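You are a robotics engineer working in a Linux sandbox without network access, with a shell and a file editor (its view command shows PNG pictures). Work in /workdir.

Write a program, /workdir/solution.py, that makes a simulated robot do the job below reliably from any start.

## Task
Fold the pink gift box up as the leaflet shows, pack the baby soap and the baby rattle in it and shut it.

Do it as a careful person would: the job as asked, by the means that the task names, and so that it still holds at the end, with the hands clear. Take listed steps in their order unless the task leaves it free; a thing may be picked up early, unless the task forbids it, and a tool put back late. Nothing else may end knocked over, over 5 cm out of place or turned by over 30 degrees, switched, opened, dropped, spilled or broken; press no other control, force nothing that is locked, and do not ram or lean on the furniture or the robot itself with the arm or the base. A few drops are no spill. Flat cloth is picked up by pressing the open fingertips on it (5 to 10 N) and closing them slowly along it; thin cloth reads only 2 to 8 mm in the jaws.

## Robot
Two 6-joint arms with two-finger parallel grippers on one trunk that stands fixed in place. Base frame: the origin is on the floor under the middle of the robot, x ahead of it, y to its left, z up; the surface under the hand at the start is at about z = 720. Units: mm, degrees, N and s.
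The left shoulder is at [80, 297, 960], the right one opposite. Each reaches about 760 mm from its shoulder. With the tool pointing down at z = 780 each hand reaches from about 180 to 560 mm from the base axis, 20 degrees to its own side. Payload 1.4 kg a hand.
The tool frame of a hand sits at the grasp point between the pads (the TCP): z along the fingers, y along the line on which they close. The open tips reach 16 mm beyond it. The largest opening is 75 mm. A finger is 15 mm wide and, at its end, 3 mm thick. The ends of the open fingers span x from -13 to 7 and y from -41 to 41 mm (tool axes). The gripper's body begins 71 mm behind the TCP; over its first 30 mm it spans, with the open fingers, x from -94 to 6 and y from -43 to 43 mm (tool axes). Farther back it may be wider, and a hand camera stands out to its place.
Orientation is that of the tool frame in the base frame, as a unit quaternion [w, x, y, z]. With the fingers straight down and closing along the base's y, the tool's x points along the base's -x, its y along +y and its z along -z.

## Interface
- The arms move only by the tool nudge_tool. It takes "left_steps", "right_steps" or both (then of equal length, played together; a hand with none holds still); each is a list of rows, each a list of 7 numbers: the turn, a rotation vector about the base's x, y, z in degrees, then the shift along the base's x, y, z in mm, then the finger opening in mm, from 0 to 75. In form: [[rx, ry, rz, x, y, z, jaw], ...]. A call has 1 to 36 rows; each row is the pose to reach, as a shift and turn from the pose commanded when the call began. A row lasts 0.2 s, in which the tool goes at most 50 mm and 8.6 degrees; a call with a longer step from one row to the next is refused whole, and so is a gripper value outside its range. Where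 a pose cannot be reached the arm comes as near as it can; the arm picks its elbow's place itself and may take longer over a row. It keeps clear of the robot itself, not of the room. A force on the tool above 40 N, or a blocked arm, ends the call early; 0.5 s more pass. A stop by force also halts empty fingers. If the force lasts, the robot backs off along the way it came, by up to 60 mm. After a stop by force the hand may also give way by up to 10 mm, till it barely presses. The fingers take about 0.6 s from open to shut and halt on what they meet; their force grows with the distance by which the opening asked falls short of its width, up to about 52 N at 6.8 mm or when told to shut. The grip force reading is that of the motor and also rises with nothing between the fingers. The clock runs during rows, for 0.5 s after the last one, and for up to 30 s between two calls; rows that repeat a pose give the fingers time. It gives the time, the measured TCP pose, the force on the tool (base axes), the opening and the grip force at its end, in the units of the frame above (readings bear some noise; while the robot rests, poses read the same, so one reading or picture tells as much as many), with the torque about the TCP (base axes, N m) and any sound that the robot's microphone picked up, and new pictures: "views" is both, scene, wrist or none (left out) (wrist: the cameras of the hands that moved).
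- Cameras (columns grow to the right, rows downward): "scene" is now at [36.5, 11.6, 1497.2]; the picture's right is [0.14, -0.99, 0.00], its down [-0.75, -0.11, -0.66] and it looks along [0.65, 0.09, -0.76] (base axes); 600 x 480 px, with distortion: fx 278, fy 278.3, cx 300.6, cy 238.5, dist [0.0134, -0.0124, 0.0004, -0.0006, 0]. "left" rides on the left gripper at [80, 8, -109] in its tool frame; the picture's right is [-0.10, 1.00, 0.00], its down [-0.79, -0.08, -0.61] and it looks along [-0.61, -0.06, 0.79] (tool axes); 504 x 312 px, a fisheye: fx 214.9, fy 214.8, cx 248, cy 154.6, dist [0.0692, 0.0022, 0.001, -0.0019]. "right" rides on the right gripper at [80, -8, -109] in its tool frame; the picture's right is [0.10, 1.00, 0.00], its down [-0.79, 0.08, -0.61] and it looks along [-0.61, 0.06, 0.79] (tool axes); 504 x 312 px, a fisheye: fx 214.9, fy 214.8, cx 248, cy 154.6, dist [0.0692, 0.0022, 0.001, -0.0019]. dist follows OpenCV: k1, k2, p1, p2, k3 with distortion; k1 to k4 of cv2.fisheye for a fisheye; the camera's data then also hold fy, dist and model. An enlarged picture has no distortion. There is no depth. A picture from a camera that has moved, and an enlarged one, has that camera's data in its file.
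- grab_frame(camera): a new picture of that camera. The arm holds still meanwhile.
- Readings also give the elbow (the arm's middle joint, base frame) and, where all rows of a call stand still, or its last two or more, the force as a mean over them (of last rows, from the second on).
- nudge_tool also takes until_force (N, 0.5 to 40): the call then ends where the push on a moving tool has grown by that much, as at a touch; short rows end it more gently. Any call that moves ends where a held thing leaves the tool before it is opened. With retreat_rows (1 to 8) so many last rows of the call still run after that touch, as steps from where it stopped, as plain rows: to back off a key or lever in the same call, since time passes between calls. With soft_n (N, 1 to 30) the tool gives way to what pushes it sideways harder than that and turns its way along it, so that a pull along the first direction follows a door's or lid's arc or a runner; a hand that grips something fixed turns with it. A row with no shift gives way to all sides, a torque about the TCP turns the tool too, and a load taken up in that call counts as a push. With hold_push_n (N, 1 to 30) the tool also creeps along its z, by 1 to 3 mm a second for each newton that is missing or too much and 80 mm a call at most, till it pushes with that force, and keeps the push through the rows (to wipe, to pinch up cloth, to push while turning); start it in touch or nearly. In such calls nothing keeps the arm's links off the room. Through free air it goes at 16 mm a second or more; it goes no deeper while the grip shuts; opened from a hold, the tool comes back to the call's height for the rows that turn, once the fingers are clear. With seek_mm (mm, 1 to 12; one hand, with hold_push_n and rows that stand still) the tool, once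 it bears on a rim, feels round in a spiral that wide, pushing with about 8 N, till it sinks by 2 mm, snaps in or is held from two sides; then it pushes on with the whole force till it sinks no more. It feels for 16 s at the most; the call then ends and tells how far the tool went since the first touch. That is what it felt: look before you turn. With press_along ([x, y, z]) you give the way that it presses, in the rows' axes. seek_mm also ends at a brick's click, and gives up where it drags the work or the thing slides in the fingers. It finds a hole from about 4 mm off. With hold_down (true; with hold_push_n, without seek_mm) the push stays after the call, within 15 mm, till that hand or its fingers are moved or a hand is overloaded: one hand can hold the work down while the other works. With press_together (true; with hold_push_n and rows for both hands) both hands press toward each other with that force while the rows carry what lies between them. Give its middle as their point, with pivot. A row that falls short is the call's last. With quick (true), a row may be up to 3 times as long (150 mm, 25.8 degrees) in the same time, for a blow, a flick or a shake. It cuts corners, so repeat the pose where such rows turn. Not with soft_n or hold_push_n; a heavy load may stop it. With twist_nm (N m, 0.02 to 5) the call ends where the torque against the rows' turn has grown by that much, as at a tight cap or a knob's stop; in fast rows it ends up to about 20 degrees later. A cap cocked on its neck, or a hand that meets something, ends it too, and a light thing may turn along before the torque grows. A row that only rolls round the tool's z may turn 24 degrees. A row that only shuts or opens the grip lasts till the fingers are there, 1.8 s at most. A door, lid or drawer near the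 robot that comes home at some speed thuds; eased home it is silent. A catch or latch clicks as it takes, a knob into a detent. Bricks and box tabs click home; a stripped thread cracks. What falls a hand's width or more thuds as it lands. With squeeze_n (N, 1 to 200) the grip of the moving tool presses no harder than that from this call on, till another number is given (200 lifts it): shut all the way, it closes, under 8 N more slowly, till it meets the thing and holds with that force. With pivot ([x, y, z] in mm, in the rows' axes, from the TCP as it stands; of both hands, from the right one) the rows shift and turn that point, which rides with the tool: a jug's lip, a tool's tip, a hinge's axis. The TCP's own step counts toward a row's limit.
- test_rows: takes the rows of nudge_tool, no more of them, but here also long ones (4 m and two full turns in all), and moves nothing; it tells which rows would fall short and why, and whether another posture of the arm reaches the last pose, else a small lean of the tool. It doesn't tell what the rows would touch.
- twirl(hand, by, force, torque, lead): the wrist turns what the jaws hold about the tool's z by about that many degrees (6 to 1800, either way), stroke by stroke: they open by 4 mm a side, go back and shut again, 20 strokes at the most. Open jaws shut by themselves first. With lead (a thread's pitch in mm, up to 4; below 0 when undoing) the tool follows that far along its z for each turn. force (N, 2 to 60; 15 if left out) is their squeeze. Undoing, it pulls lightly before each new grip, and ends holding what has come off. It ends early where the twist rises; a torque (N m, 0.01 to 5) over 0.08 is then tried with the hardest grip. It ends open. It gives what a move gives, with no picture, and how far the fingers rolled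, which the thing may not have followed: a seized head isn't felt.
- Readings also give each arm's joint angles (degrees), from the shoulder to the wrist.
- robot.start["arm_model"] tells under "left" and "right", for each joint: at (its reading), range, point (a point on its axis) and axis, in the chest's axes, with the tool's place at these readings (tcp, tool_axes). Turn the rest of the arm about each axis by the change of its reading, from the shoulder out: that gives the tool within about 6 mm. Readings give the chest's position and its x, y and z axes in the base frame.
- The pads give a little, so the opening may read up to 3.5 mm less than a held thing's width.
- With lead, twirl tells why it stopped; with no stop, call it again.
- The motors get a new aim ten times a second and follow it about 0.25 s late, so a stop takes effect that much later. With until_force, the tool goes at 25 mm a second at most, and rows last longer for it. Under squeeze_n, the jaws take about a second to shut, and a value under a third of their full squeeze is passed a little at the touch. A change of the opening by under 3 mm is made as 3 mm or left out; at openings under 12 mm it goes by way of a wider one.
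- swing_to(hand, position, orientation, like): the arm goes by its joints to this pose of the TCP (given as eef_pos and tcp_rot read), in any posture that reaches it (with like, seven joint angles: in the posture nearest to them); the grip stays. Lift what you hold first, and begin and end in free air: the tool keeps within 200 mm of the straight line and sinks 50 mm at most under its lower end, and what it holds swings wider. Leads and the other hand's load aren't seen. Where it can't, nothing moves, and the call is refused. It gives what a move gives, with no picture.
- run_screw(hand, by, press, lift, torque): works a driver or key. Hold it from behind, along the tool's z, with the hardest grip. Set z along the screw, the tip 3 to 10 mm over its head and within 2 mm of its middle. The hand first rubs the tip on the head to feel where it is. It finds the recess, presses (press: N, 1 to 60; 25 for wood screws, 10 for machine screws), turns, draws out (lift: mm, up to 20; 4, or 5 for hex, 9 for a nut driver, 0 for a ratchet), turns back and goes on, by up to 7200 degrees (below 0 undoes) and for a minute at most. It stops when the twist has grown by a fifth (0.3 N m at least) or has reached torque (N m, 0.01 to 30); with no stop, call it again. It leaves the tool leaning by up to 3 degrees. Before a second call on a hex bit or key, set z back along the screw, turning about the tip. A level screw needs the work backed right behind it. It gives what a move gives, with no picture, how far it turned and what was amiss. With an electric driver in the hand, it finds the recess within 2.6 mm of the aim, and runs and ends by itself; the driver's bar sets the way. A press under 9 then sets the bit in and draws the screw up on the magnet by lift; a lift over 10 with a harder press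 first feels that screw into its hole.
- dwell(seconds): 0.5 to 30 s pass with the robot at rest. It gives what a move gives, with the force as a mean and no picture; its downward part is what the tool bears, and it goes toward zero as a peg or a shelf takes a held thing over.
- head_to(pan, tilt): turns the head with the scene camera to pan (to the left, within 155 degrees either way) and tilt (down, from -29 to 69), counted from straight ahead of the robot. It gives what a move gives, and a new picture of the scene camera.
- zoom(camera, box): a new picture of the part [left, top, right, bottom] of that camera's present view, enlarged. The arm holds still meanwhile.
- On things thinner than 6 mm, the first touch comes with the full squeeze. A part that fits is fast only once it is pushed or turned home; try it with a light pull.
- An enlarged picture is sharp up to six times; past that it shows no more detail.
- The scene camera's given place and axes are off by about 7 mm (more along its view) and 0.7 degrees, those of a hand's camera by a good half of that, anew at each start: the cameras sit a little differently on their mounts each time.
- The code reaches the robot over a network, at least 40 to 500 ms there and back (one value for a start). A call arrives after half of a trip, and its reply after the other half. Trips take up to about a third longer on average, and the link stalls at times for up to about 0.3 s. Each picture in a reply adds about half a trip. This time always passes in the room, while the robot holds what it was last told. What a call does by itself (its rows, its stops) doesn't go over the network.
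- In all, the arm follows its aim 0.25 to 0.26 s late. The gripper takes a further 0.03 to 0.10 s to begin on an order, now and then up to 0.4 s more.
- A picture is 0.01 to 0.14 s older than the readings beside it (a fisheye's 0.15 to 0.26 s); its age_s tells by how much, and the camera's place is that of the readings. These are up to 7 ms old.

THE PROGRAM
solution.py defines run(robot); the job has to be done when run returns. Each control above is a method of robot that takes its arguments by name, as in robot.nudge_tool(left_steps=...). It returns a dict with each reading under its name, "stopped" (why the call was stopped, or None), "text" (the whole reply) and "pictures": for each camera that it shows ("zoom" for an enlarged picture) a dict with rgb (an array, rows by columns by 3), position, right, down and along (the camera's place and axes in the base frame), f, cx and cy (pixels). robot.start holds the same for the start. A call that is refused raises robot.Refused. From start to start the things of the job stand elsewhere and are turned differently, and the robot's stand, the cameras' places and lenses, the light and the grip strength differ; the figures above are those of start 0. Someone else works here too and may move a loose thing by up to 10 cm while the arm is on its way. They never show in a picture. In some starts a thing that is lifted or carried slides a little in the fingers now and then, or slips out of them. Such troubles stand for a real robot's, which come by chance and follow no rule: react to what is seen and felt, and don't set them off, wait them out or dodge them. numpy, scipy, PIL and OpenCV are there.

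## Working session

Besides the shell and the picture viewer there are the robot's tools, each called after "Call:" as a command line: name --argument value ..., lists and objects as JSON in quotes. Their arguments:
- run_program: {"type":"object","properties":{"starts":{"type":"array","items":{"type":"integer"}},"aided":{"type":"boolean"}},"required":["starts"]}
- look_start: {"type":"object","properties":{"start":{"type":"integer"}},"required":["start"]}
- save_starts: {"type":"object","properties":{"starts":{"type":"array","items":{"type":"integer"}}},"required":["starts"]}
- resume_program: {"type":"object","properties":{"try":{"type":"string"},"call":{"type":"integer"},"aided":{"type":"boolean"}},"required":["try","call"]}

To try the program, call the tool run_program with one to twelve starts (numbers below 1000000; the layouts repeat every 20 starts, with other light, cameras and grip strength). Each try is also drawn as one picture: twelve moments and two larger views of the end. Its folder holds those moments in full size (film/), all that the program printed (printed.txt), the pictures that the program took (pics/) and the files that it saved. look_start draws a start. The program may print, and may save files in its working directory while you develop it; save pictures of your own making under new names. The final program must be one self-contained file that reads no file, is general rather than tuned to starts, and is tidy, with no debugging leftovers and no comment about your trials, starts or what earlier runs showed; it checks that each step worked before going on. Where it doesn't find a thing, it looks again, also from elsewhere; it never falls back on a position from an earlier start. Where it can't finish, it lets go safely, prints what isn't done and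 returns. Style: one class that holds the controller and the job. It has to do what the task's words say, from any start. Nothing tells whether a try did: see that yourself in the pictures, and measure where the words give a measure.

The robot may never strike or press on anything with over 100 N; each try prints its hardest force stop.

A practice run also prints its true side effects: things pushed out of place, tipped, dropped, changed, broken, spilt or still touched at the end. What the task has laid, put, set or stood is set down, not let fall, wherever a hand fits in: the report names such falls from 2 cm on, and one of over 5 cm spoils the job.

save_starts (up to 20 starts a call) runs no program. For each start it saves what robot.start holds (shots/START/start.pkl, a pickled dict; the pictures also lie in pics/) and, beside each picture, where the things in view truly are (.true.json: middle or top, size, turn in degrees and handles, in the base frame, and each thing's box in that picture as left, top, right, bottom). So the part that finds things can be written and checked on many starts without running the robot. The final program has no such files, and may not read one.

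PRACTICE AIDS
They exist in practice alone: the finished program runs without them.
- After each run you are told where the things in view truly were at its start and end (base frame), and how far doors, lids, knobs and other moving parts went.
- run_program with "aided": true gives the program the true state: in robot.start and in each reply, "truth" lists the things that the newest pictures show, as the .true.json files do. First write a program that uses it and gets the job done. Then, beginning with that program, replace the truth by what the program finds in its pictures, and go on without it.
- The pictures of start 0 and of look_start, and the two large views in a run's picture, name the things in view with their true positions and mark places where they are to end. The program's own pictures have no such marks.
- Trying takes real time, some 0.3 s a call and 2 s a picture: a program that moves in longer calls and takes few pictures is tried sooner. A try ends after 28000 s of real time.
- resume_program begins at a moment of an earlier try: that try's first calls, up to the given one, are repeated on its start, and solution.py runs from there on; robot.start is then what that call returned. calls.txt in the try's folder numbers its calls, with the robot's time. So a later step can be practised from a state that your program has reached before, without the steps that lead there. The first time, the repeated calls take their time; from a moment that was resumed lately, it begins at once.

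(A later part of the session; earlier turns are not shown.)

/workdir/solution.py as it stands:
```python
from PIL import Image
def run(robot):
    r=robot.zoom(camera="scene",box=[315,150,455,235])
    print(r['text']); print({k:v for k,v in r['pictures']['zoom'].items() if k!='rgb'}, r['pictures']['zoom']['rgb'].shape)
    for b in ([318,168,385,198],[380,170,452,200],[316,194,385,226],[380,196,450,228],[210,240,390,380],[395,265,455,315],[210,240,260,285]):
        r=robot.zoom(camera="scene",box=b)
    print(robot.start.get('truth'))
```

View /workdir/pics/a.png

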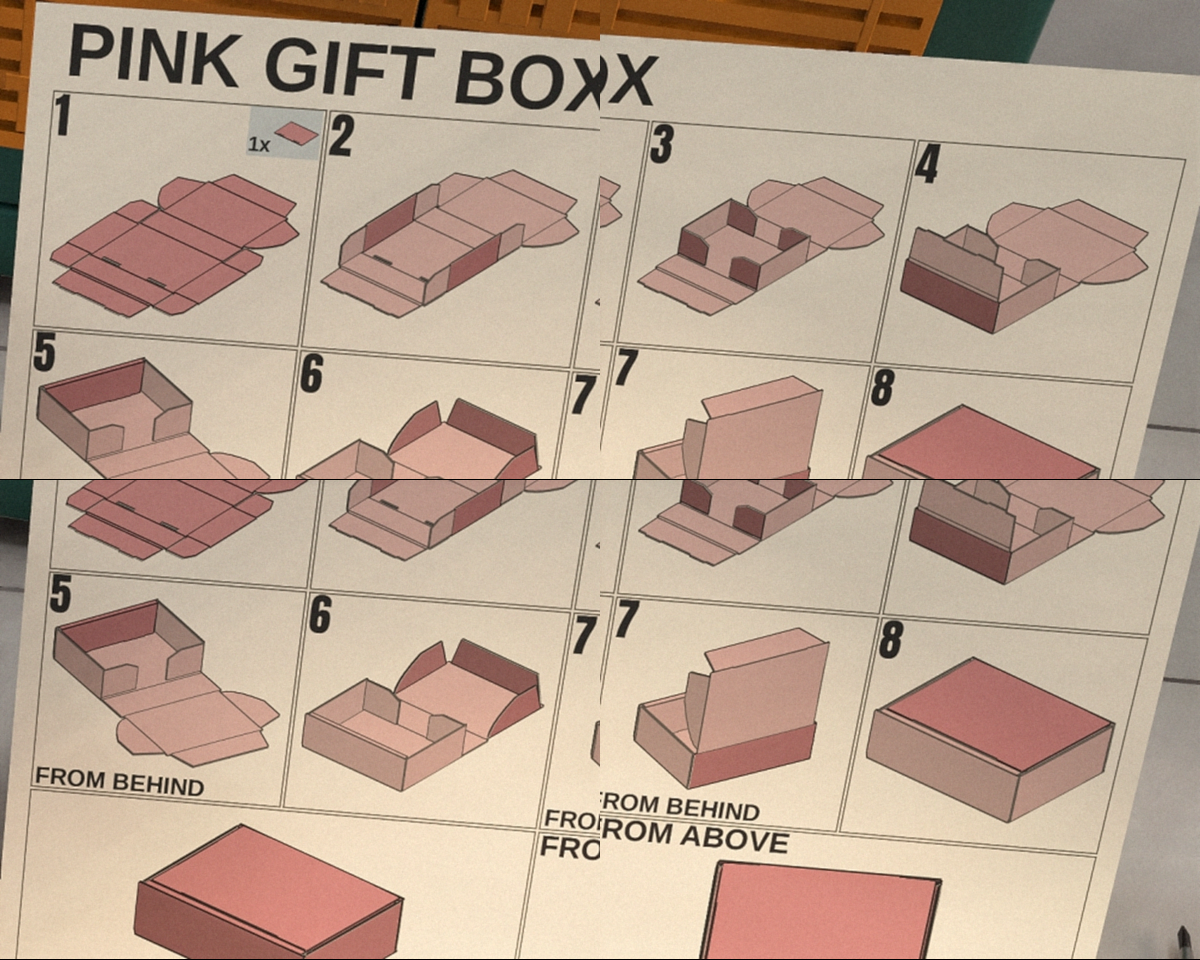

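View /workdir/pics/b.png

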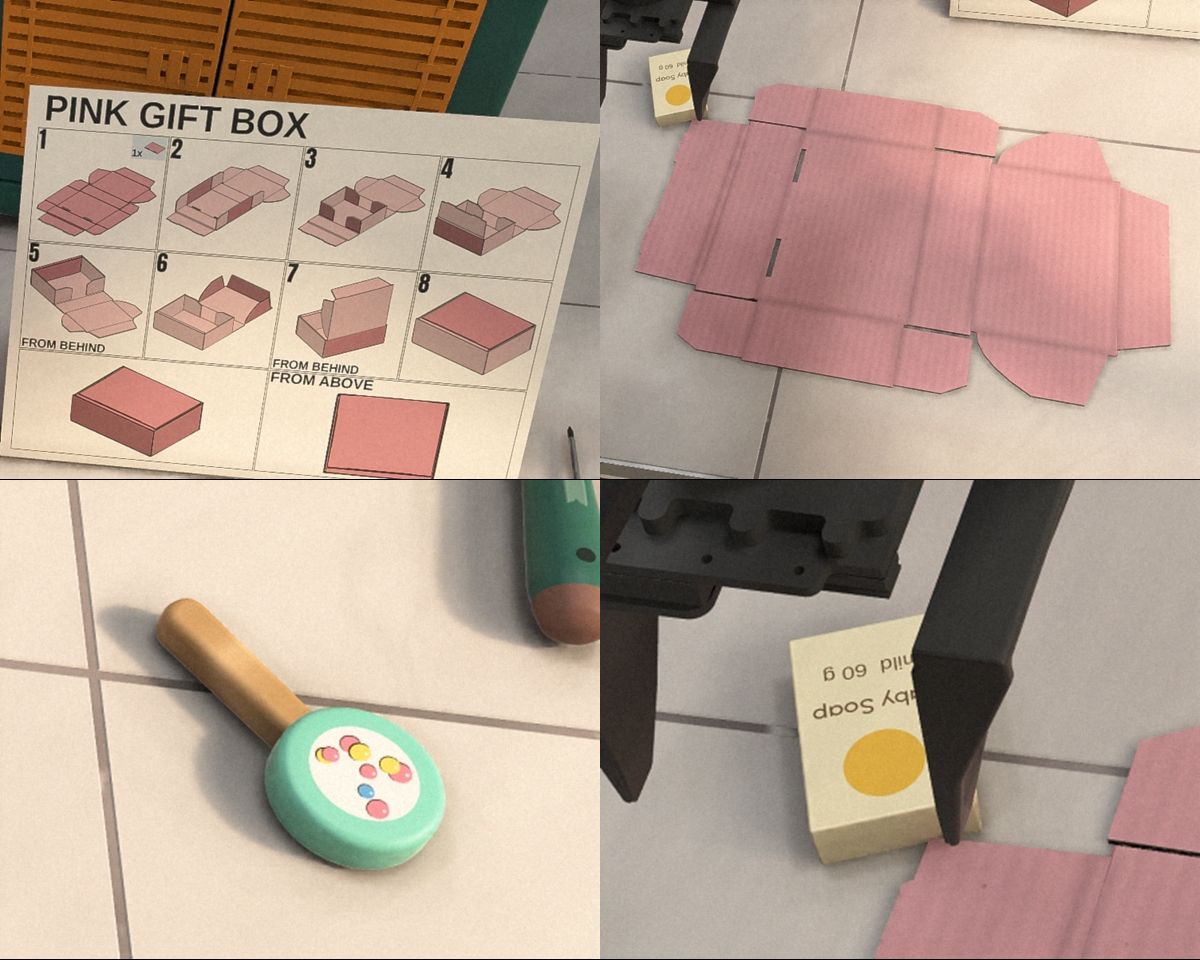

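View /workdir/pics/m0.png

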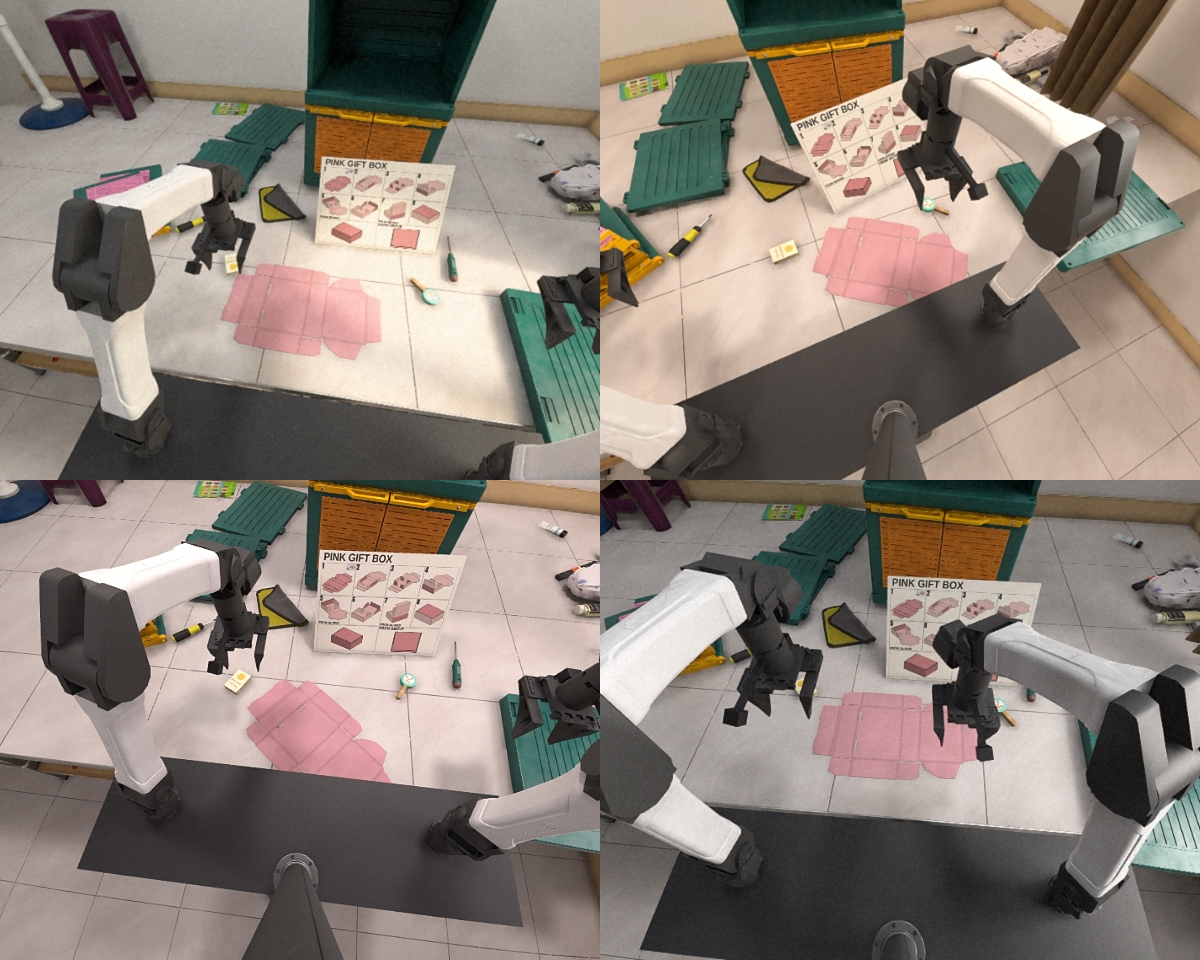

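```bash
cd /workdir; python3 -c "
import json,pickle
for i in range(20):
    T={}
    for c in ('scene','left','right'):
        for t in json.load(open(f'shots/{i}/pics/000_{c}.true.json'))['things']: T[t['name']]=t
    d=pickle.load(open(f'shots/{i}/start.pkl','rb'))
    b=T['pink gift box'];s=T.get('baby soap',{});r=T.get('baby rattle',{})
    print(i,b['centre'],b['size'],b['yaw'],'| soap',s.get('centre'),s.get('size'),s.get('yaw'),'| rat',r.get('centre'),r.get('size'),r.get('yaw'),len(T), d['left_eef_pos'],d['right_eef_pos'],d['text'].split('tilt:')[1], d['text'].split('chest position:')[1].split('\n')[0])
    print('    ',[k for k in T if not k.startswith('pink') and not k.startswith('baby')], T['pink gift box inside']['size'])
"
```

```text
0 [429.0, 115.0, 721.0] [173.0, 133.0, 3.0] 178.0 | soap [547.0, 313.0, 729.0] [50.0, 76.0, 19.0] 113.0 | rat [533.0, -309.0, 729.0] [52.0, 106.0, 18.0] 130.0 16 [400.7, 254.2, 932.4] [280.3, -438.4, 1009.3]  [8.0, 49.1]  [0.1, 0.0, 959.9]
     [] [146.0, 96.0]
1 [366.0, -107.0, 721.0] [173.0, 133.0, 3.0] 146.0 | soap [492.0, 147.0, 729.0] [50.0, 76.0, 19.0] -176.0 | rat [459.0, -365.0, 729.0] [52.0, 106.0, 18.0] -48.0 16 [377.3, 455.7, 924.6] [305.3, -250.0, 1022.7]  [-23.9, 60.2]  [-0.3, 0.0, 960.0]
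     ['right pink door pivot pin', 'screwdriver', 'loose right pink cabinet door'] [146.0, 96.0]
2 [329.0, 20.0, 721.0] [173.0, 133.0, 3.0] 140.0 | soap [467.0, 253.0, 729.0] [50.0, 76.0, 19.0] -118.0 | rat [515.0, -290.0, 729.0] [52.0, 106.0, 18.0] -117.0 16 [391.3, 189.2, 932.3] [263.5, -465.6, 966.2]  [7.0, 64.8]  [-0.1, 0.1, 960.0]
     [] [146.0, 96.0]
3 [440.0, 99.0, 721.0] [173.0, 133.0, 3.0] -179.0 | soap [569.0, 346.0, 729.0] [50.0, 76.0, 19.0] -48.0 | rat [534.0, -269.0, 729.0] [52.0, 106.0, 18.0] -54.0 16 [313.8, 240.3, 1012.4] [317.8, -96.3, 932.7]  [5.2, 58.3]  [-0.1, -0.1, 959.9]
     [] [146.0, 96.0]
4 [277.0, -57.0, 721.0] [173.0, 133.0, 3.0] 143.0 | soap [494.0, 169.0, 729.0] [50.0, 76.0, 19.0] 52.0 | rat [413.0, -407.0, 729.0] [52.0, 106.0, 18.0] 72.0 16 [372.4, 456.4, 933.2] [340.0, -272.1, 998.0]  [-13.9, 66.4]  [-0.0, 0.0, 959.9]
     ['right pink door handle screw', 'right pink door pivot pin', 'screwdriver', 'loose right pink cabinet door', 'gift box leaflet'] [146.0, 96.0]
5 [320.0, 15.0, 721.0] [173.0, 133.0, 3.0] 177.0 | soap [537.0, 290.0, 729.0] [50.0, 76.0, 19.0] -20.0 | rat [499.0, -276.0, 729.0] [52.0, 106.0, 18.0] -74.0 14 [320.8, 532.4, 933.1] [334.9, -518.8, 934.6]  [-8.5, 65.1]  [0.0, -0.0, 960.1]
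     ['right pink door pivot pin', 'cabinet top panel', 'screwdriver', 'loose right pink cabinet door'] [146.0, 96.0]
6 [310.0, -97.0, 721.0] [173.0, 133.0, 3.0] 147.0 | soap [534.0, 178.0, 729.0] [50.0, 76.0, 19.0] -88.0 | rat [501.0, -343.0, 729.0] [52.0, 106.0, 18.0] 97.0 16 [292.4, 409.3, 956.9] [311.8, -241.5, 1005.8]  [-12.9, 62.2]  [0.1, 0.2, 959.9]
     ['right pink door pivot pin'] [146.0, 96.0]
7 [302.0, 32.0, 721.0] [173.0, 133.0, 3.0] -158.0 | soap [493.0, 285.0, 729.0] [50.0, 76.0, 19.0] -11.0 | rat [470.0, -316.0, 729.0] [52.0, 106.0, 18.0] -69.0 16 [257.3, 470.6, 981.8] [256.1, -90.4, 1006.8]  [-7.2, 65.7]  [0.2, -0.0, 960.0]
     ['right pink door pivot pin'] [146.0, 96.0]
8 [301.0, 37.0, 721.0] [173.0, 133.0, 3.0] 159.0 | soap [496.0, 259.0, 729.0] [50.0, 76.0, 19.0] 179.0 | rat [519.0, -275.0, 729.0] [52.0, 106.0, 18.0] 177.0 16 [390.8, 211.6, 933.9] [272.2, -455.7, 964.1]  [-0.1, 64.0]  [0.1, 0.2, 960.0]
     ['screwdriver'] [146.0, 96.0]
9 [388.0, 127.0, 721.0] [173.0, 133.0, 3.0] 155.0 | soap [602.0, 291.0, 729.0] [50.0, 76.0, 19.0] -119.0 | rat [578.0, -238.0, 729.0] [52.0, 106.0, 18.0] 117.0 12 [288.8, 562.5, 931.9] [361.9, -483.2, 929.9]  [6.9, 62.0]  [0.0, 0.0, 959.9]
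     ['cabinet top panel', 'screwdriver'] [146.0, 96.0]
10 [317.0, -33.0, 721.0] [173.0, 133.0, 3.0] 154.0 | soap [483.0, 182.0, 729.0] [50.0, 76.0, 19.0] -50.0 | rat [501.0, -366.0, 729.0] [52.0, 106.0, 18.0] 30.0 16 [279.9, 431.2, 980.0] [393.9, -264.7, 933.4]  [-20.4, 67.2]  [0.1, -0.0, 960.0]
     ['right pink door pivot pin', 'gift box leaflet', 'screwdriver'] [146.0, 96.0]
11 [388.0, -67.0, 721.0] [173.0, 133.0, 3.0] -165.0 | soap [601.0, 162.0, 729.0] [50.0, 76.0, 19.0] -83.0 | rat [565.0, -427.0, 729.0] [52.0, 106.0, 18.0] 126.0 16 [291.6, 418.9, 985.9] [341.1, -202.8, 964.3]  [-6.8, 60.8]  [0.1, -0.1, 959.8]
     [] [146.0, 96.0]
12 [295.0, 79.0, 721.0] [173.0, 133.0, 3.0] 164.0 | soap [489.0, 280.0, 729.0] [50.0, 76.0, 19.0] -173.0 | rat [484.0, -260.0, 729.0] [52.0, 106.0, 18.0] 157.0 15 [295.9, 557.6, 932.5] [283.3, -436.8, 974.7]  [0.9, 68.8]  [0.0, -0.0, 960.1]
     ['right pink door pivot pin', 'screwdriver', 'loose right pink cabinet door', 'cabinet top panel', 'loose left teal cabinet door'] [146.0, 96.0]
13 [467.0, -39.0, 721.0] [173.0, 133.0, 3.0] 151.0 | soap [633.0, 181.0, 729.0] [50.0, 76.0, 19.0] 73.0 | rat [644.0, -381.0, 729.0] [52.0, 106.0, 18.0] 114.0 10 [350.6, 489.6, 932.3] [243.4, -486.8, 974.5]  [-13.8, 56.9]  [-0.1, 0.3, 960.1]
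     ['loose right pink cabinet door', 'screwdriver'] [146.0, 96.0]
14 [388.0, -97.0, 721.0] [173.0, 133.0, 3.0] -147.0 | soap [516.0, 106.0, 729.0] [50.0, 76.0, 19.0] 102.0 | rat [541.0, -440.0, 729.0] [52.0, 106.0, 18.0] 20.0 14 [378.9, 444.4, 918.9] [256.1, -585.9, 932.8]  [-17.6, 67.4]  [-0.2, 0.2, 959.9]
     ['right pink door pivot pin', 'loose right pink cabinet door', 'screwdriver', 'cabinet top panel', 'loose left teal cabinet door', 'loose right teal cabinet door', 'loose left pink cabinet door'] [146.0, 96.0]
15 [365.0, 31.0, 721.0] [173.0, 133.0, 3.0] -155.0 | soap [562.0, 244.0, 729.0] [50.0, 76.0, 19.0] -156.0 | rat [603.0, -325.0, 729.0] [52.0, 106.0, 18.0] 7.0 14 [322.4, 524.3, 932.5] [266.7, -461.9, 1005.4]  [-11.3, 52.7]  [0.1, -0.2, 960.1]
     ['right pink door pivot pin', 'cabinet top panel', 'screwdriver', 'loose right pink cabinet door'] [146.0, 96.0]
16 [306.0, 33.0, 721.0] [173.0, 133.0, 3.0] 162.0 | soap [462.0, 365.0, 729.0] [50.0, 76.0, 19.0] -127.0 | rat [489.0, -197.0, 729.0] [52.0, 106.0, 18.0] 134.0 16 [297.4, 152.2, 986.9] [353.4, -485.0, 932.7]  [11.2, 63.8]  [-0.0, -0.2, 959.9]
     ['cabinet top panel', 'screwdriver'] [146.0, 96.0]
17 [393.0, 119.0, 721.0] [173.0, 133.0, 3.0] 165.0 | soap [528.0, 335.0, 729.0] [50.0, 76.0, 19.0] -124.0 | rat [525.0, -255.0, 729.0] [52.0, 106.0, 18.0] -16.0 16 [353.5, 297.3, 955.0] [291.8, -419.9, 968.6]  [5.5, 64.5]  [-0.3, -0.0, 959.9]
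     ['cabinet top panel'] [146.0, 96.0]
18 [348.0, -11.0, 721.0] [173.0, 133.0, 3.0] 142.0 | soap [473.0, 218.0, 729.0] [50.0, 76.0, 19.0] -17.0 | rat [481.0, -349.0, 729.0] [52.0, 106.0, 18.0] -93.0 11 [274.2, 444.1, 967.4] [307.0, -546.5, 933.0]  [-11.4, 62.9]  [-0.0, -0.0, 960.2]
     ['right pink door pivot pin', 'screwdriver', 'cabinet top panel', 'loose right pink cabinet door'] [146.0, 96.0]
19 [283.0, -50.0, 721.0] [173.0, 133.0, 3.0] -154.0 | soap [483.0, 104.0, 729.0] [50.0, 76.0, 19.0] -37.0 | rat [494.0, -437.0, 729.0] [52.0, 106.0, 18.0] 141.0 16 [382.1, 448.7, 931.5] [276.6, -189.7, 1012.4]  [-21.0, 59.6]  [0.1, 0.1, 960.0]
     ['right pink door handle screw', 'right pink door pivot pin', 'loose right pink cabinet door', 'screwdriver'] [146.0, 96.0]
```

View /workdir/pics/m4.png

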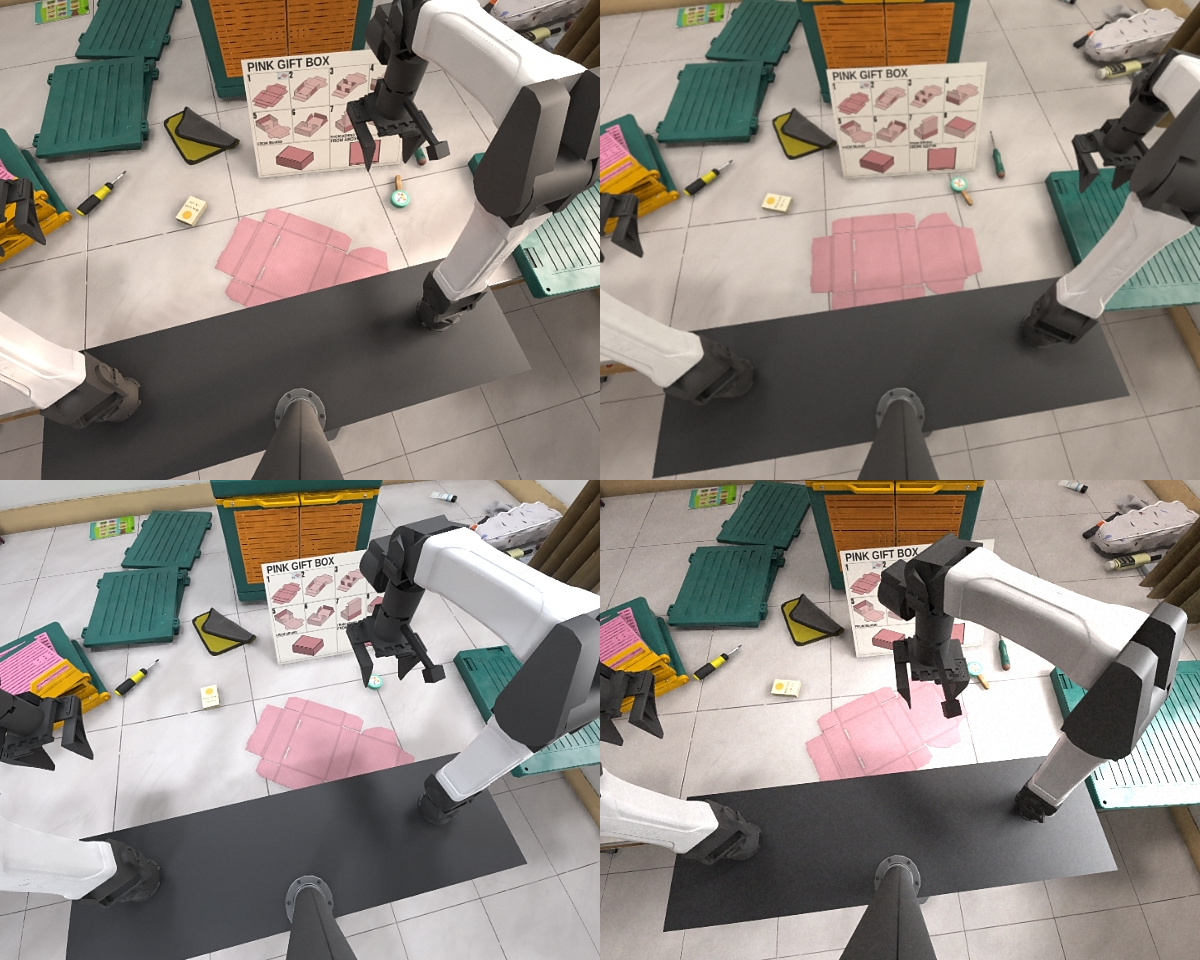

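View /workdir/pics/m12.png

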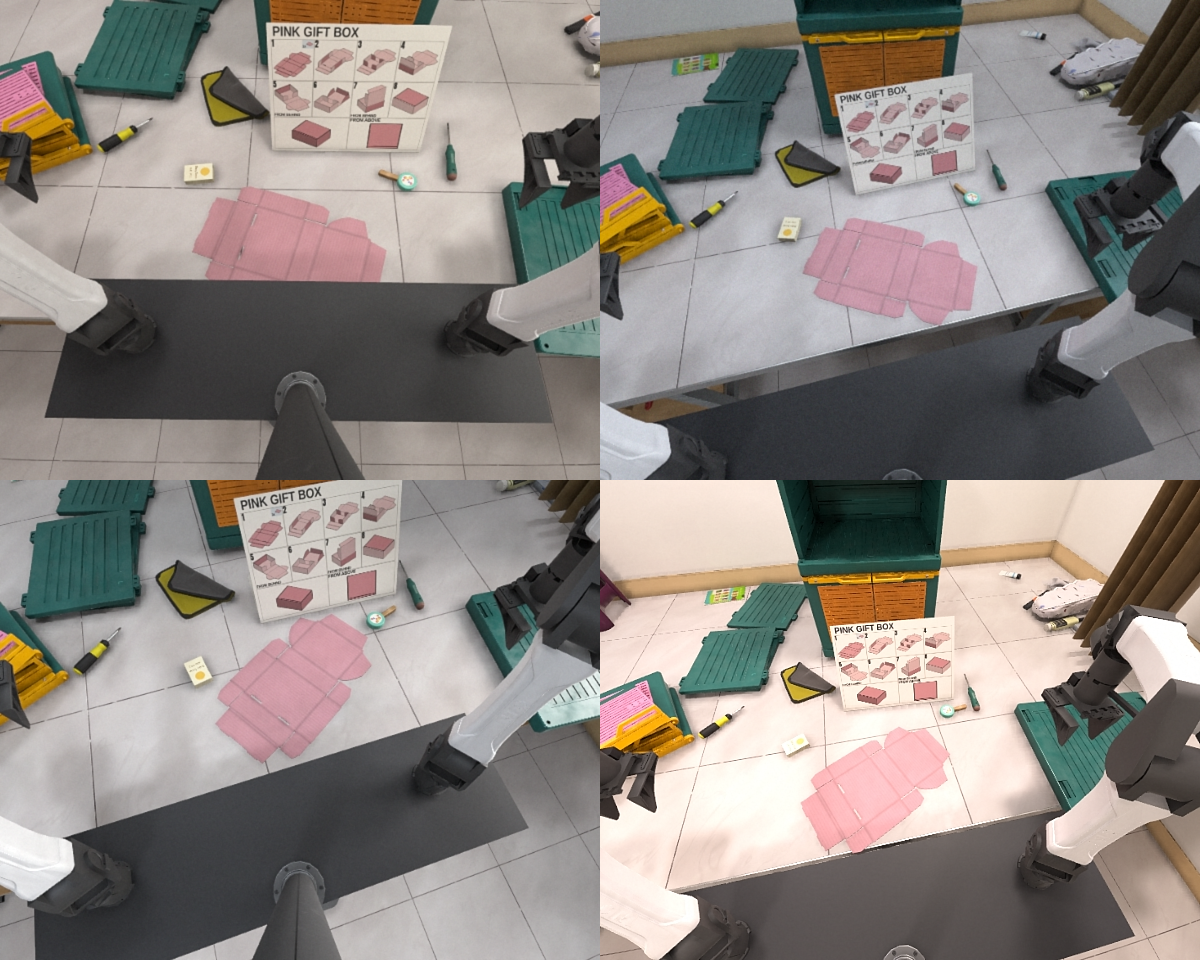

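```bash
cd /workdir; python3 -c "
import json,pickle,numpy as np
from collections import defaultdict
A=defaultdict(list)
for i in range(20):
    T={}
    for c in ('scene','left','right'):
        for t in json.load(open(f'shots/{i}/pics/000_{c}.true.json'))['things']: T[t['name']]=t
    b=T['pink gift box']
    a=np.radians(b['yaw'])
    if 'pink gift box front wall' in T:
        ax=T['pink gift box front wall']['axis']
    R=np.array([[np.cos(a),np.sin(a),0],[-np.sin(a),np.cos(a),0],[0,0,1]])
    c=np.array(b['centre'])
    for k,t in T.items():
        if k.startswith('pink gift box '):
            for f in ('centre','pivot','top'):
                if f in t: A[k,f].append(R@(np.array(t[f])-c))
            if 'handles' in t: A[k,'h'].append(R@(np.array(t['handles'][0])-c))
            if 'axis' in t: A[k,'axis'].append(R@np.array(t['axis']))
        elif not k.startswith('baby') and k!='pink gift box': print(i,{x:y for x,y in t.items() if x!='box'}) if i in (4,10) else 0
for k,v in A.items(): print(k,len(v),np.mean(v,0).round(1),np.std(v,0).round(1))
"
```

```text
4 {'name': 'right pink door handle screw', 'centre': [441.0, 633.0, 884.0], 'moves': 'turns', 'axis': [0.14, 0.07, 0.99], 'pivot': [441.0, 633.0, 884.0], 'now': 0.0, 'shut_open': [0.0, 720.0]}
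4 {'name': 'right pink door pivot pin', 'centre': [408.0, 650.0, 866.0], 'moves': 'slides', 'axis': [0.73, 0.67, -0.16], 'now': -0.0, 'shut_open': [0.0, 8.0]}
4 {'name': 'screwdriver', 'centre': [618.0, 401.0, 733.0], 'size': [27.0, 27.0, 172.0], 'yaw': 42.0, 'tilt': 90, 'foot_top_z': [720.0, 747.0]}
4 {'name': 'loose right pink cabinet door', 'centre': [592.0, 677.0, 855.0], 'size': [233.0, 61.0, 307.0], 'yaw': 132.0, 'tilt': 81, 'foot_top_z': [796.0, 914.0], 'handles': [[535.0, 532.0, 901.0]]}
4 {'name': 'gift box leaflet', 'centre': [626.0, -252.0, 853.0], 'size': [420.0, 193.0, 265.0], 'yaw': -98.0, 'tilt': 0, 'foot_top_z': [720.0, 985.0]}
10 {'name': 'right pink door pivot pin', 'centre': [408.0, 649.0, 866.0], 'moves': 'slides', 'axis': [0.73, 0.67, -0.16], 'now': -0.0, 'shut_open': [0.0, 8.0]}
10 {'name': 'gift box leaflet', 'centre': [674.0, -246.0, 853.0], 'size': [420.0, 193.0, 265.0], 'yaw': -88.0, 'tilt': 0, 'foot_top_z': [720.0, 985.0]}
10 {'name': 'screwdriver', 'centre': [580.0, -519.0, 731.0], 'size': [26.0, 26.0, 198.0], 'yaw': 84.0, 'tilt': 91, 'foot_top_z': [717.0, 746.0]}
('pink gift box inside', 'top') 20 [0.1 1.7 2. ] [0.3 0.5 0. ]
('pink gift box inner wall', 'centre') 10 [  -0.  -152.7    0. ] [0.9 0.4 0. ]
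('pink gift box inner wall', 'pivot') 10 [-1.000e-01 -1.265e+02  0.000e+00] [0.8 0.5 0. ]
('pink gift box inner wall', 'h') 10 [ 1.000e-01 -1.709e+02  0.000e+00] [0.9 0.5 0. ]
('pink gift box inner wall', 'axis') 10 [-1.  0.  0.] [0. 0. 0.]
('pink gift box wall top', 'centre') 11 [-1.000e-01 -1.234e+02  0.000e+00] [0.7 0.4 0. ]
('pink gift box wall top', 'pivot') 11 [ 1.000e-01 -1.196e+02  0.000e+00] [0.8 0.4 0. ]
('pink gift box wall top', 'axis') 11 [-1.  0.  0.] [0. 0. 0.]
('pink gift box front wall', 'centre') 11 [  0.  -93.4   0. ] [0.5 0.4 0. ]
('pink gift box front wall', 'pivot') 11 [ -0.1 -66.7   0. ] [0.5 0.3 0. ]
('pink gift box front wall', 'axis') 11 [-1.  0.  0.] [0. 0. 0.]
('pink gift box right front ear', 'centre') 11 [113.1 -92.8   0. ] [0.7 0.6 0. ]
('pink gift box right front ear', 'pivot') 11 [113.9 -63.5   0. ] [0.5 0.5 0. ]
('pink gift box right front ear', 'h') 11 [ 108.7 -115.4    0. ] [0.6 0.6 0. ]
('pink gift box right front ear', 'axis') 11 [-1.  0.  0.] [0. 0. 0.]
('pink gift box left front ear', 'centre') 9 [-113.   -92.8    0. ] [0.5 0.8 0. ]
('pink gift box left front ear', 'pivot') 9 [-113.5  -63.5    0. ] [0.7 0.7 0. ]
('pink gift box left front ear', 'h') 9 [-102.2 -115.4    0. ] [0.7 0.8 0. ]
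('pink gift box left front ear', 'axis') 9 [-1. -0.  0.] [0. 0. 0.]
('pink gift box right side', 'centre') 12 [113.2   0.3   0. ] [0.3 0.5 0. ]
('pink gift box right side', 'pivot') 12 [86.7  0.1  0. ] [0.4 0.5 0. ]
('pink gift box right side', 'axis') 12 [-0. -1.  0.] [0. 0. 0.]
('pink gift box left side', 'centre') 11 [-113.2   -0.2    0. ] [0.4 0.6 0. ]
('pink gift box left side', 'pivot') 11 [-86.3   0.    0. ] [0.4 0.5 0. ]
('pink gift box left side', 'axis') 11 [0. 1. 0.] [0. 0. 0.]
('pink gift box back wall', 'centre') 13 [ 0.1 93.3  0. ] [0.5 0.3 0. ]
('pink gift box back wall', 'pivot') 13 [ 0.1 66.7  0. ] [0.5 0.4 0. ]
('pink gift box back wall', 'axis') 13 [ 1. -0.  0.] [0. 0. 0.]
('pink gift box right back ear', 'centre') 12 [113.2  92.5   0. ] [0.6 0.5 0. ]
('pink gift box right back ear', 'pivot') 12 [113.9  63.2   0. ] [0.4 0.7 0. ]
('pink gift box right back ear', 'h') 12 [109.1 115.2   0. ] [0.6 0.6 0. ]
('pink gift box right back ear', 'axis') 12 [ 1. -0.  0.] [0. 0. 0.]
('pink gift box left back ear', 'centre') 12 [-113.    92.5    0. ] [0.5 0.3 0. ]
('pink gift box left back ear', 'pivot') 12 [-113.6   63.     0. ] [0.4 0.5 0. ]
('pink gift box left back ear', 'h') 12 [-102.7  115.1    0. ] [0.4 0.5 0. ]
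('pink gift box left back ear', 'axis') 12 [1. 0. 0.] [0. 0. 0.]
('pink gift box lid', 'centre') 12 [ -0.3 181.2   0. ] [0.8 0.3 0. ]
('pink gift box lid', 'pivot') 12 [1.000e-01 1.196e+02 0.000e+00] [0.6 0.6 0. ]
('pink gift box lid', 'axis') 12 [1. 0. 0.] [0. 0. 0.]
('pink gift box right lid wing', 'centre') 12 [101.5 184.6   0. ] [0.7 0.6 0. ]
('pink gift box right lid wing', 'pivot') 12 [ 81.7 181.5   0. ] [0.9 0.6 0. ]
('pink gift box right lid wing', 'h') 12 [118.8 197.5   0. ] [0.9 0.6 0. ]
('pink gift box right lid wing', 'axis') 12 [ 0. -1.  0.] [0. 0. 0.]
('pink gift box left lid wing', 'centre') 14 [-101.8  184.     0. ] [0.7 0.4 0. ]
('pink gift box left lid wing', 'pivot') 14 [-82.2 181.2   0. ] [0.7 0.3 0. ]
('pink gift box left lid wing', 'h') 14 [-119.2  196.8    0. ] [0.9 0.4 0. ]
('pink gift box left lid wing', 'axis') 14 [-0.  1.  0.] [0. 0. 0.]
('pink gift box lid flap', 'centre') 19 [-1.000e-01  2.648e+02  0.000e+00] [1.2 0.4 0. ]
('pink gift box lid flap', 'pivot') 19 [-1.000e-01  2.427e+02  0.000e+00] [1.1 0.4 0. ]
('pink gift box lid flap', 'h') 19 [  0.  279.7   0. ] [1.4 0.5 0. ]
('pink gift box lid flap', 'axis') 19 [ 1. -0.  0.] [0. 0. 0.]
```

```bash
mkdir -p /workdir/dev && cd /workdir
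cat > dev/base.py <<'E'
import numpy as np, cv2, time, pickle
from scipy.spatial.transform import Rotation as Rot
np.set_printoptions(precision=1, suppress=True, linewidth=160)
def rv(v): return Rot.from_rotvec(np.radians(v)).as_matrix()
def tov(R): return np.degrees(Rot.from_matrix(R).as_rotvec())
def Rz(a): return rv([0,0,a])
def Rx(a): return rv([a,0,0])
def Ry(a): return rv([0,a,0])
def quat(q): return Rot.from_quat([q[1],q[2],q[3],q[0]]).as_matrix()
DOWN=np.diag([-1.,1.,-1.])
class Arm:
    def __init__(s,m,chest=(0,0,960)):
        k=[0,1,3,4,5,6]
        s.at=np.array(m['at'])[k]; s.rng=np.array(m['range'])[k]
        s.pt=np.array(m['point'])[k]+chest; s.ax=np.array(m['axis'])[k]; s.ax/=np.linalg.norm(s.ax,axis=1)[:,None]
        s.tcp=np.array(m['tcp'])+chest
        U,_,V=np.linalg.svd(np.array(m['tool_axes']).T); s.R0=U@V
    def fk(s,q,full=False):
        R=np.eye(3); t=np.zeros(3); P=[];A=[]
        for i in range(6):
            P.append(R@s.pt[i]+t);A.append(R@s.ax[i])
            Ri=cv2.Rodrigues(s.ax[i]*np.radians(q[i]-s.at[i]))[0]
            t=R@(s.pt[i]-Ri@s.pt[i])+t; R=R@Ri
        p=R@s.tcp+t
        if full: return p,R@s.R0,np.array(P),np.array(A)
        return p,R@s.R0
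    def ik(s,p,R,q=None,n=60):
        q=np.array(s.at if q is None else q,float)
        for _ in range(n):
            pp,RR,P,A=s.fk(q,True)
            e=np.r_[p-pp,200*cv2.Rodrigues(R@RR.T)[0].ravel()]
            if np.linalg.norm(e)<0.05: break
            J=np.r_[np.cross(A,pp-P).T,200*A.T]
            d=np.degrees(np.linalg.solve(J.T@J+50*np.eye(6),J.T@e))
            q=np.clip(q+d*min(1,25/max(abs(d).max(),1e-9)),s.rng[:,0],s.rng[:,1])
        return q,np.linalg.norm(e)
def project(c,P):
    d=np.asarray(P,float)-c['position']
    x,y,z=d@c['right'],d@c['down'],d@c['along']
    return proj_cam(c,np.stack([x,y,z],-1))
def proj_cam(c,X):
    x,y,z=X[...,0],X[...,1],X[...,2]
    if c.get('model')=='fisheye':
        r=np.hypot(x,y)+1e-9; t=np.arctan2(r,z); k=c['dist']; t2=t*t
        s=t*(1+t2*(k[0]+t2*(k[1]+t2*(k[2]+t2*k[3]))))/r; u,v=x*s,y*s
    else:
        u,v=x/z,y/z
        if 'dist' in c:
            k=c['dist']; r2=u*u+v*v; g=1+r2*(k[0]+r2*(k[1]+r2*k[4]))
            u,v=u*g+2*k[2]*u*v+k[3]*(r2+2*u*u),v*g+k[2]*(r2+2*v*v)+2*k[3]*u*v
    return np.stack([c['cx']+c['f']*u,c['cy']+c.get('fy',c['f'])*v],-1)
class Ctl:
    def __init__(s,robot):
        s.robot=robot; s.r=robot.start
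        s.cmd={h:s.pose(h) for h in ('left','right')}
        s.jaw={h:75. for h in s.cmd}
        s.pics=[]
    def pose(s,h): return np.array(s.r[h+'_eef_pos'],float),quat(s.r[h+'_tcp_rot'])
    def show(s,tag,h):
        p,R=s.pose(h); c=s.cmd[h]
        print(tag,h,'t',s.r['time_s'],'p',p,'dp',p-c[0],'dR',tov(R@c[1].T),'F',s.r[h+'_ft_force'],'jaw',s.r[h+'_opening'],'q',s.r[h+'_joint angles'],s.r['stopped'] or '')
    def play(s,paths,**kw):
        n=max(len(v) for v in paths.values())
        for k in range(0,n,36):
            a={}
            for h,v in paths.items():
                v=v+[v[-1]]*(n-len(v)); p0,R0=s.cmd[h]
                a[h+'_steps']=[[*map(float,tov(R@R0.T)),*map(float,p-p0),float(j)] for p,R,j in v[k:k+36]]
                p,R,j=v[k:k+36][-1]; s.cmd[h]=(p,R); s.jaw[h]=j
            s.r=s.robot.nudge_tool(**a,**kw)
            if s.r['stopped']:
                print('STOP',s.r['stopped']); break
        return s.r
    def line(s,h,way,v=30,w=7):
        p0,R0=s.cmd[h]; j0=s.jaw[h]; out=[]
        for p,R,j in way:
            p=p0 if p is None else np.array(p,float); R=R0 if R is None else R; j=j0 if j is None else j
            d=tov(R@R0.T); n=int(max(1,np.ceil(np.linalg.norm(p-p0)/v),np.ceil(np.linalg.norm(d)/w)))
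            out+=[(p0+(p-p0)*i/n,rv(d*i/n)@R0,j) for i in range(1,n+1)]
            p0,R0,j0=p,R,j
        return out
    def go(s,h,p=None,R=None,j=None,v=30,w=7,**kw): return s.play({h:s.line(h,[(p,R,j)],v,w)},**kw)
    def keep(s,r,tag=''):
        for k,c in r['pictures'].items():
            s.pics.append(dict(c,cam=k,tag=tag,state={a:b for a,b in s.r.items() if a not in('pictures','text','arm_model')},truth=r.get('truth'),cmd=dict(s.cmd)))
        return r
    def grab(s,cam,tag=''): return s.keep(s.robot.grab_frame(camera=cam),tag)
    def zoom(s,cam,box,tag=''): return s.keep(s.robot.zoom(camera=cam,box=[int(b) for b in box]),tag or cam)
    def dump(s): pickle.dump(s.pics,open('pics.pkl','wb'))
E
cat > dev/e1.py <<'E'
def run(robot):
    s=Ctl(robot)
    s.play({'left':s.line('left',[([380,420,950],DOWN,75)]),'right':s.line('right',[([330,-300,950],DOWN,75)])})
    print(s.r['text']); print(s.r.keys())
    s.show('a','left'); s.show('a','right')
    s.keep(robot.head_to(pan=5,tilt=60))
    c=s.pics[-1]
    for P in ([490,230,720],[370,230,720],[490,90,720],[370,90,720],[490,-60,720],[370,-60,720]):
        u,v=project(c,P); s.zoom('scene',[u-40,v-32,u+40,v+32])
    for p,a in (([420,200,900],0),([420,100,900],-30),([400,100,820],-60),([420,160,780],-90)):
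        s.go('left',p,Rz(a)@DOWN); s.show('b','left'); s.grab('left')
    s.zoom('left',[126,0,378,156]);s.zoom('left',[126,100,378,256])
    s.go('left',[380,300,950],DOWN)
    # gripper views
    for R,j in ((Ry(-60)@DOWN,75),(Ry(-60)@DOWN,0),(Rx(-70)@DOWN,75),(Rz(-80)@Ry(-75)@DOWN,75),(Rz(-60)@Ry(-75)@DOWN@Rz(90),75),(Rz(-60)@Ry(-75)@DOWN@Rz(-90),75)):
        s.go('left',[430,80,1050],R,j); s.show('g','left')
        p,RR=s.pose('left'); u,v=project(c,p-RR[:,2]*60); s.zoom('scene',[u-90,v-72,u+90,v+72],'grip')
    s.dump()
E
cat > b.sh <<'E'
#!/bin/bash
cd /workdir; cat "$@" > solution.py; python3 -m py_compile solution.py
E
chmod +x b.sh; ./b.sh dev/base.py dev/e1.py
```

```text
(no output)
```

Call:
run_program --starts '[0]' --aided true

```text
start 0: the program ran to its end; ended at 34 s after 31 calls; force stops 0; side effects: none; picture: runs/003_start0/film.png
truly, at the start (base frame, mm): pink gift box middle [429.0, 115.0, 721.0], turned 178.0 degrees; baby soap middle [547.0, 313.0, 729.0], turned 113.0 degrees; pink gift box inside top [429.0, 113.0, 723.0], turned 178.0 degrees; baby rattle middle [533.0, -309.0, 729.0], turned 130.0 degrees; pink gift box inner wall middle [434.0, 268.0, 721.0], turned to -0.0 degrees (shut 90.0, open 0.0); pink gift box wall top middle [433.0, 238.0, 721.0], turned to -0.0 degrees (shut 90.0, open 0.0); pink gift box front wall middle [432.0, 208.0, 721.0], turned to -0.0 degrees (shut 90.0, open 0.0); pink gift box right front ear middle [319.0, 211.0, 721.0], turned to -0.0 degrees (shut 90.0, open 0.0); pink gift box left front ear middle [545.0, 204.0, 721.0], turned to -0.0 degrees (shut 90.0, open 0.0); pink gift box right side middle [316.0, 119.0, 721.0], turned to -0.0 degrees (shut 90.0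, open 0.0); pink gift box left side middle [542.0, 112.0, 721.0], turned to -0.0 degrees (shut 90.0, open 0.0); pink gift box back wall middle [426.0, 22.0, 721.0], turned to -0.0 degrees (shut 90.0, open 0.0); pink gift box right back ear middle [313.0, 26.0, 721.0], turned to 0.0 degrees (shut 90.0, open 0.0); pink gift box left back ear middle [539.0, 19.0, 721.0], turned to 0.0 degrees (shut 90.0, open 0.0); pink gift box lid middle [423.0, -66.0, 721.0], turned to -0.0 degrees (shut 90.0, open 0.0); pink gift box right lid wing middle [321.0, -66.0, 721.0], turned to 0.0 degrees (shut 90.0, open 0.0)
truly, at the end (base frame, mm): pink gift box middle [429.0, 115.0, 721.0], turned 178.0 degrees; baby soap middle [547.0, 313.0, 729.0], turned 113.0 degrees; pink gift box inside top [429.0, 113.0, 723.0], turned 178.0 degrees; baby rattle middle [533.0, -309.0, 729.0], turned 130.0 degrees; pink gift box lid flap middle [420.0, -149.0, 721.0], turned to 0.0 degrees (shut 90.0, open 0.0); pink gift box right lid wing middle [321.0, -66.0, 721.0], turned to 0.0 degrees (shut 90.0, open 0.0); pink gift box back wall middle [426.0, 22.0, 721.0], turned to -0.0 degrees (shut 90.0, open 0.0); pink gift box lid middle [423.0, -66.0, 721.0], turned to -0.0 degrees (shut 90.0, open 0.0); pink gift box left side middle [542.0, 112.0, 721.0], turned to -0.0 degrees (shut 90.0, open 0.0); pink gift box right side middle [316.0, 119.0, 721.0], turned to -0.0 degrees (shut 90.0, open 0.0); pink gift box left back ear middle [539.0, 19.0, 721.0], turned to 0.0 degrees (shut 90.0, open 0.0); pink gift box right back ear middle [313.0, 26.0, 721.0], turned to 0.0 degrees (shut 90.0, open 0.0); pink gift box front wall middle [432.0, 208.0, 721.0], turned to -0.0 degrees (shut 90.0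, open 0.0); pink gift box wall top middle [433.0, 238.0, 721.0], turned to -0.0 degrees (shut 90.0, open 0.0); pink gift box left front ear middle [545.0, 204.0, 721.0], turned to -0.0 degrees (shut 90.0, open 0.0); pink gift box right front ear middle [319.0, 211.0, 721.0], turned to -0.0 degrees (shut 90.0, open 0.0)
truly, parts that move: pink gift box inner wall turns from 90 (shut) to 0 (open) degrees: -0 at the start, -0 to -0 on the way, -0 at the end; pink gift box wall top turns from 90 (shut) to 0 (open) degrees: -0 at the start, -0 to -0 on the way, -0 at the end; pink gift box front wall turns from 90 (shut) to 0 (open) degrees: -0 at the start, -0 to -0 on the way, -0 at the end; pink gift box right front ear turns from 90 (shut) to 0 (open) degrees: -0 at the start, -0 to -0 on the way, -0 at the end; pink gift box left front ear turns from 90 (shut) to 0 (open) degrees: -0 at the start, -0 to -0 on the way, -0 at the end; pink gift box right side turns from 90 (shut) to 0 (open) degrees: -0 at the start, -0 to -0 on the way, -0 at the end; pink gift box left side turns from 90 (shut) to 0 (open) degrees: -0 at the start, -0 to -0 on the way, -0 at the end; pink gift box back wall turns from 90 (shut) to 0 (open) degrees: -0 at the start, -0 to -0 on the way, -0 at the end
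n about the tool's z of: [120.0, -120.0]
chest position: [0.1, 0.1, 959.9]
chest axes: [[1.0, 0.0001, 0.0], [-0.0001, 1.0, -0.0001], [0.0, 0.0001, 1.0]]
head pan, tilt: [8.0, 49.1]
dict_keys(['stopped', 'text', 'time_s', 'left_eef_pos', 'left_tcp_rot', 'left_ft_force', 'left_wrist_torque', 'left_opening', 'left_finger_force', 'left_joint angles', 'left_elbow', 'right_eef_pos', 'right_tcp_rot', 'right_ft_force', 'right_wrist_torque', 'right_opening', 'right_finger_force', 'right_joint angles', 'right_elbow', "left joints allow a turn about the tool's z of", "right joints allow a turn about the tool's z of", 'chest position', 'chest axes', 'head pan, tilt', 'truth', 'pictures'])
a left t 1.9 p [378.6 419.4 946.6] dp [-1.4 -0.6 -3.4] dR [0.8 0.3 1.5] F [-3.1, -0.2, -1.1] jaw 74.9 q [-18.0, 24.7, 0.0, 82.1, 73.2, 90.9, -16.5] 
a right t 1.9 p [ 328.3 -302.9  956.5] dp [-1.7 -2.9  6.5] dR [-0.1 -0.3  1.5] F [0.1, 0.1, 1.2] jaw 74.9 q [-0.3, 8.7, 0.0, 100.5, 70.5, 90.1, -1.8] 
b left t 7.1 p [414.6 204.1 902.9] dp [-5.4  4.1  2.9] dR [ 0.3  0.3 -1.3] F [-5.4, 0.9, -0.8] jaw 74.9 q [13.7, 32.7, 0.0, 80.1, 67.6, 90.2, 12.4] 
b left t 9.0 p [421.3 100.6 903.2] dp [1.3 0.6 3.2] dR [-0.5 -1.2  1.9] F [-6.1, 1.9, -2.1] jaw 74.9 q [28.8, 42.7, 0.0, 63.3, 72.7, 90.1, 0.7] 
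b left t 11.0 p [398.2 101.3 825. ] dp [-1.8  1.3  5. ] dR [0.4 0.5 2.5] F [3.0, -1.1, 0.1] jaw 74.9 q [33.1, 42.7, 0.0, 81.8, 56.3, 90.1, -24.4] 
b left t 12.9 p [412.  162.4 772.4] dp [-8.   2.4 -7.6] dR [1.1 1.8 2.8] F [3.1, -1.7, -1.5] jaw 74.9 q [27.2, 42.6, 0.0, 95.6, 44.0, 90.2, -60.1] 
g left t 19.5 p [ 427.3   77.4 1048.6] dp [-2.7 -2.6 -1.4] dR [ 0.   1.8 -1.4] F [2.1, -1.8, 1.5] jaw 74.9 q [41.3, 0.5, 0.0, 104.1, 24.3, 123.0, 23.8] 
g left t 21.1 p [ 430.4   78.9 1050.4] dp [ 0.4 -1.1  0.4] dR [ 0.   0.7 -0.5] F [1.7, -1.7, 2.0] jaw 0.0 q [41.4, 0.5, 0.0, 104.4, 23.2, 124.2, 23.8] 
g left t 24.6 p [ 431.8   80.1 1043.1] dp [ 1.8  0.1 -6.9] dR [ 2.6 -0.8  1.4] F [-6.5, -1.5, -1.7] jaw 74.9 q [9.0, 25.7, 0.0, 83.3, 46.6, 24.9, 25.6] 
g left t 28.2 p [ 428.1   80.6 1045.3] dp [-1.9  0.6 -4.7] dR [-0.3  4.1  0.3] F [3.8, 1.0, 1.9] jaw 74.9 q [11.7, 6.2, 0.0, 108.0, 13.5, 25.7, -30.6] 
g left t 31.7 p [ 430.2   79.7 1040.1] dp [ 0.2 -0.3 -9.9] dR [-0.6  4.3 -0.1] F [4.1, -0.6, -0.2] jaw 74.9 q [21.9, -9.6, 0.0, 137.5, -16.8, 52.6, -99.0] 
g left t 33.4 p [ 430.6   78.  1052.8] dp [ 0.6 -2.   2.8] dR [-79.4 138.   41.7] F [0.5, -1.1, 0.1] jaw 74.9 q [21.8, -9.5, 0.0, 140.2, -22.6, 53.0, -116.5]
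```

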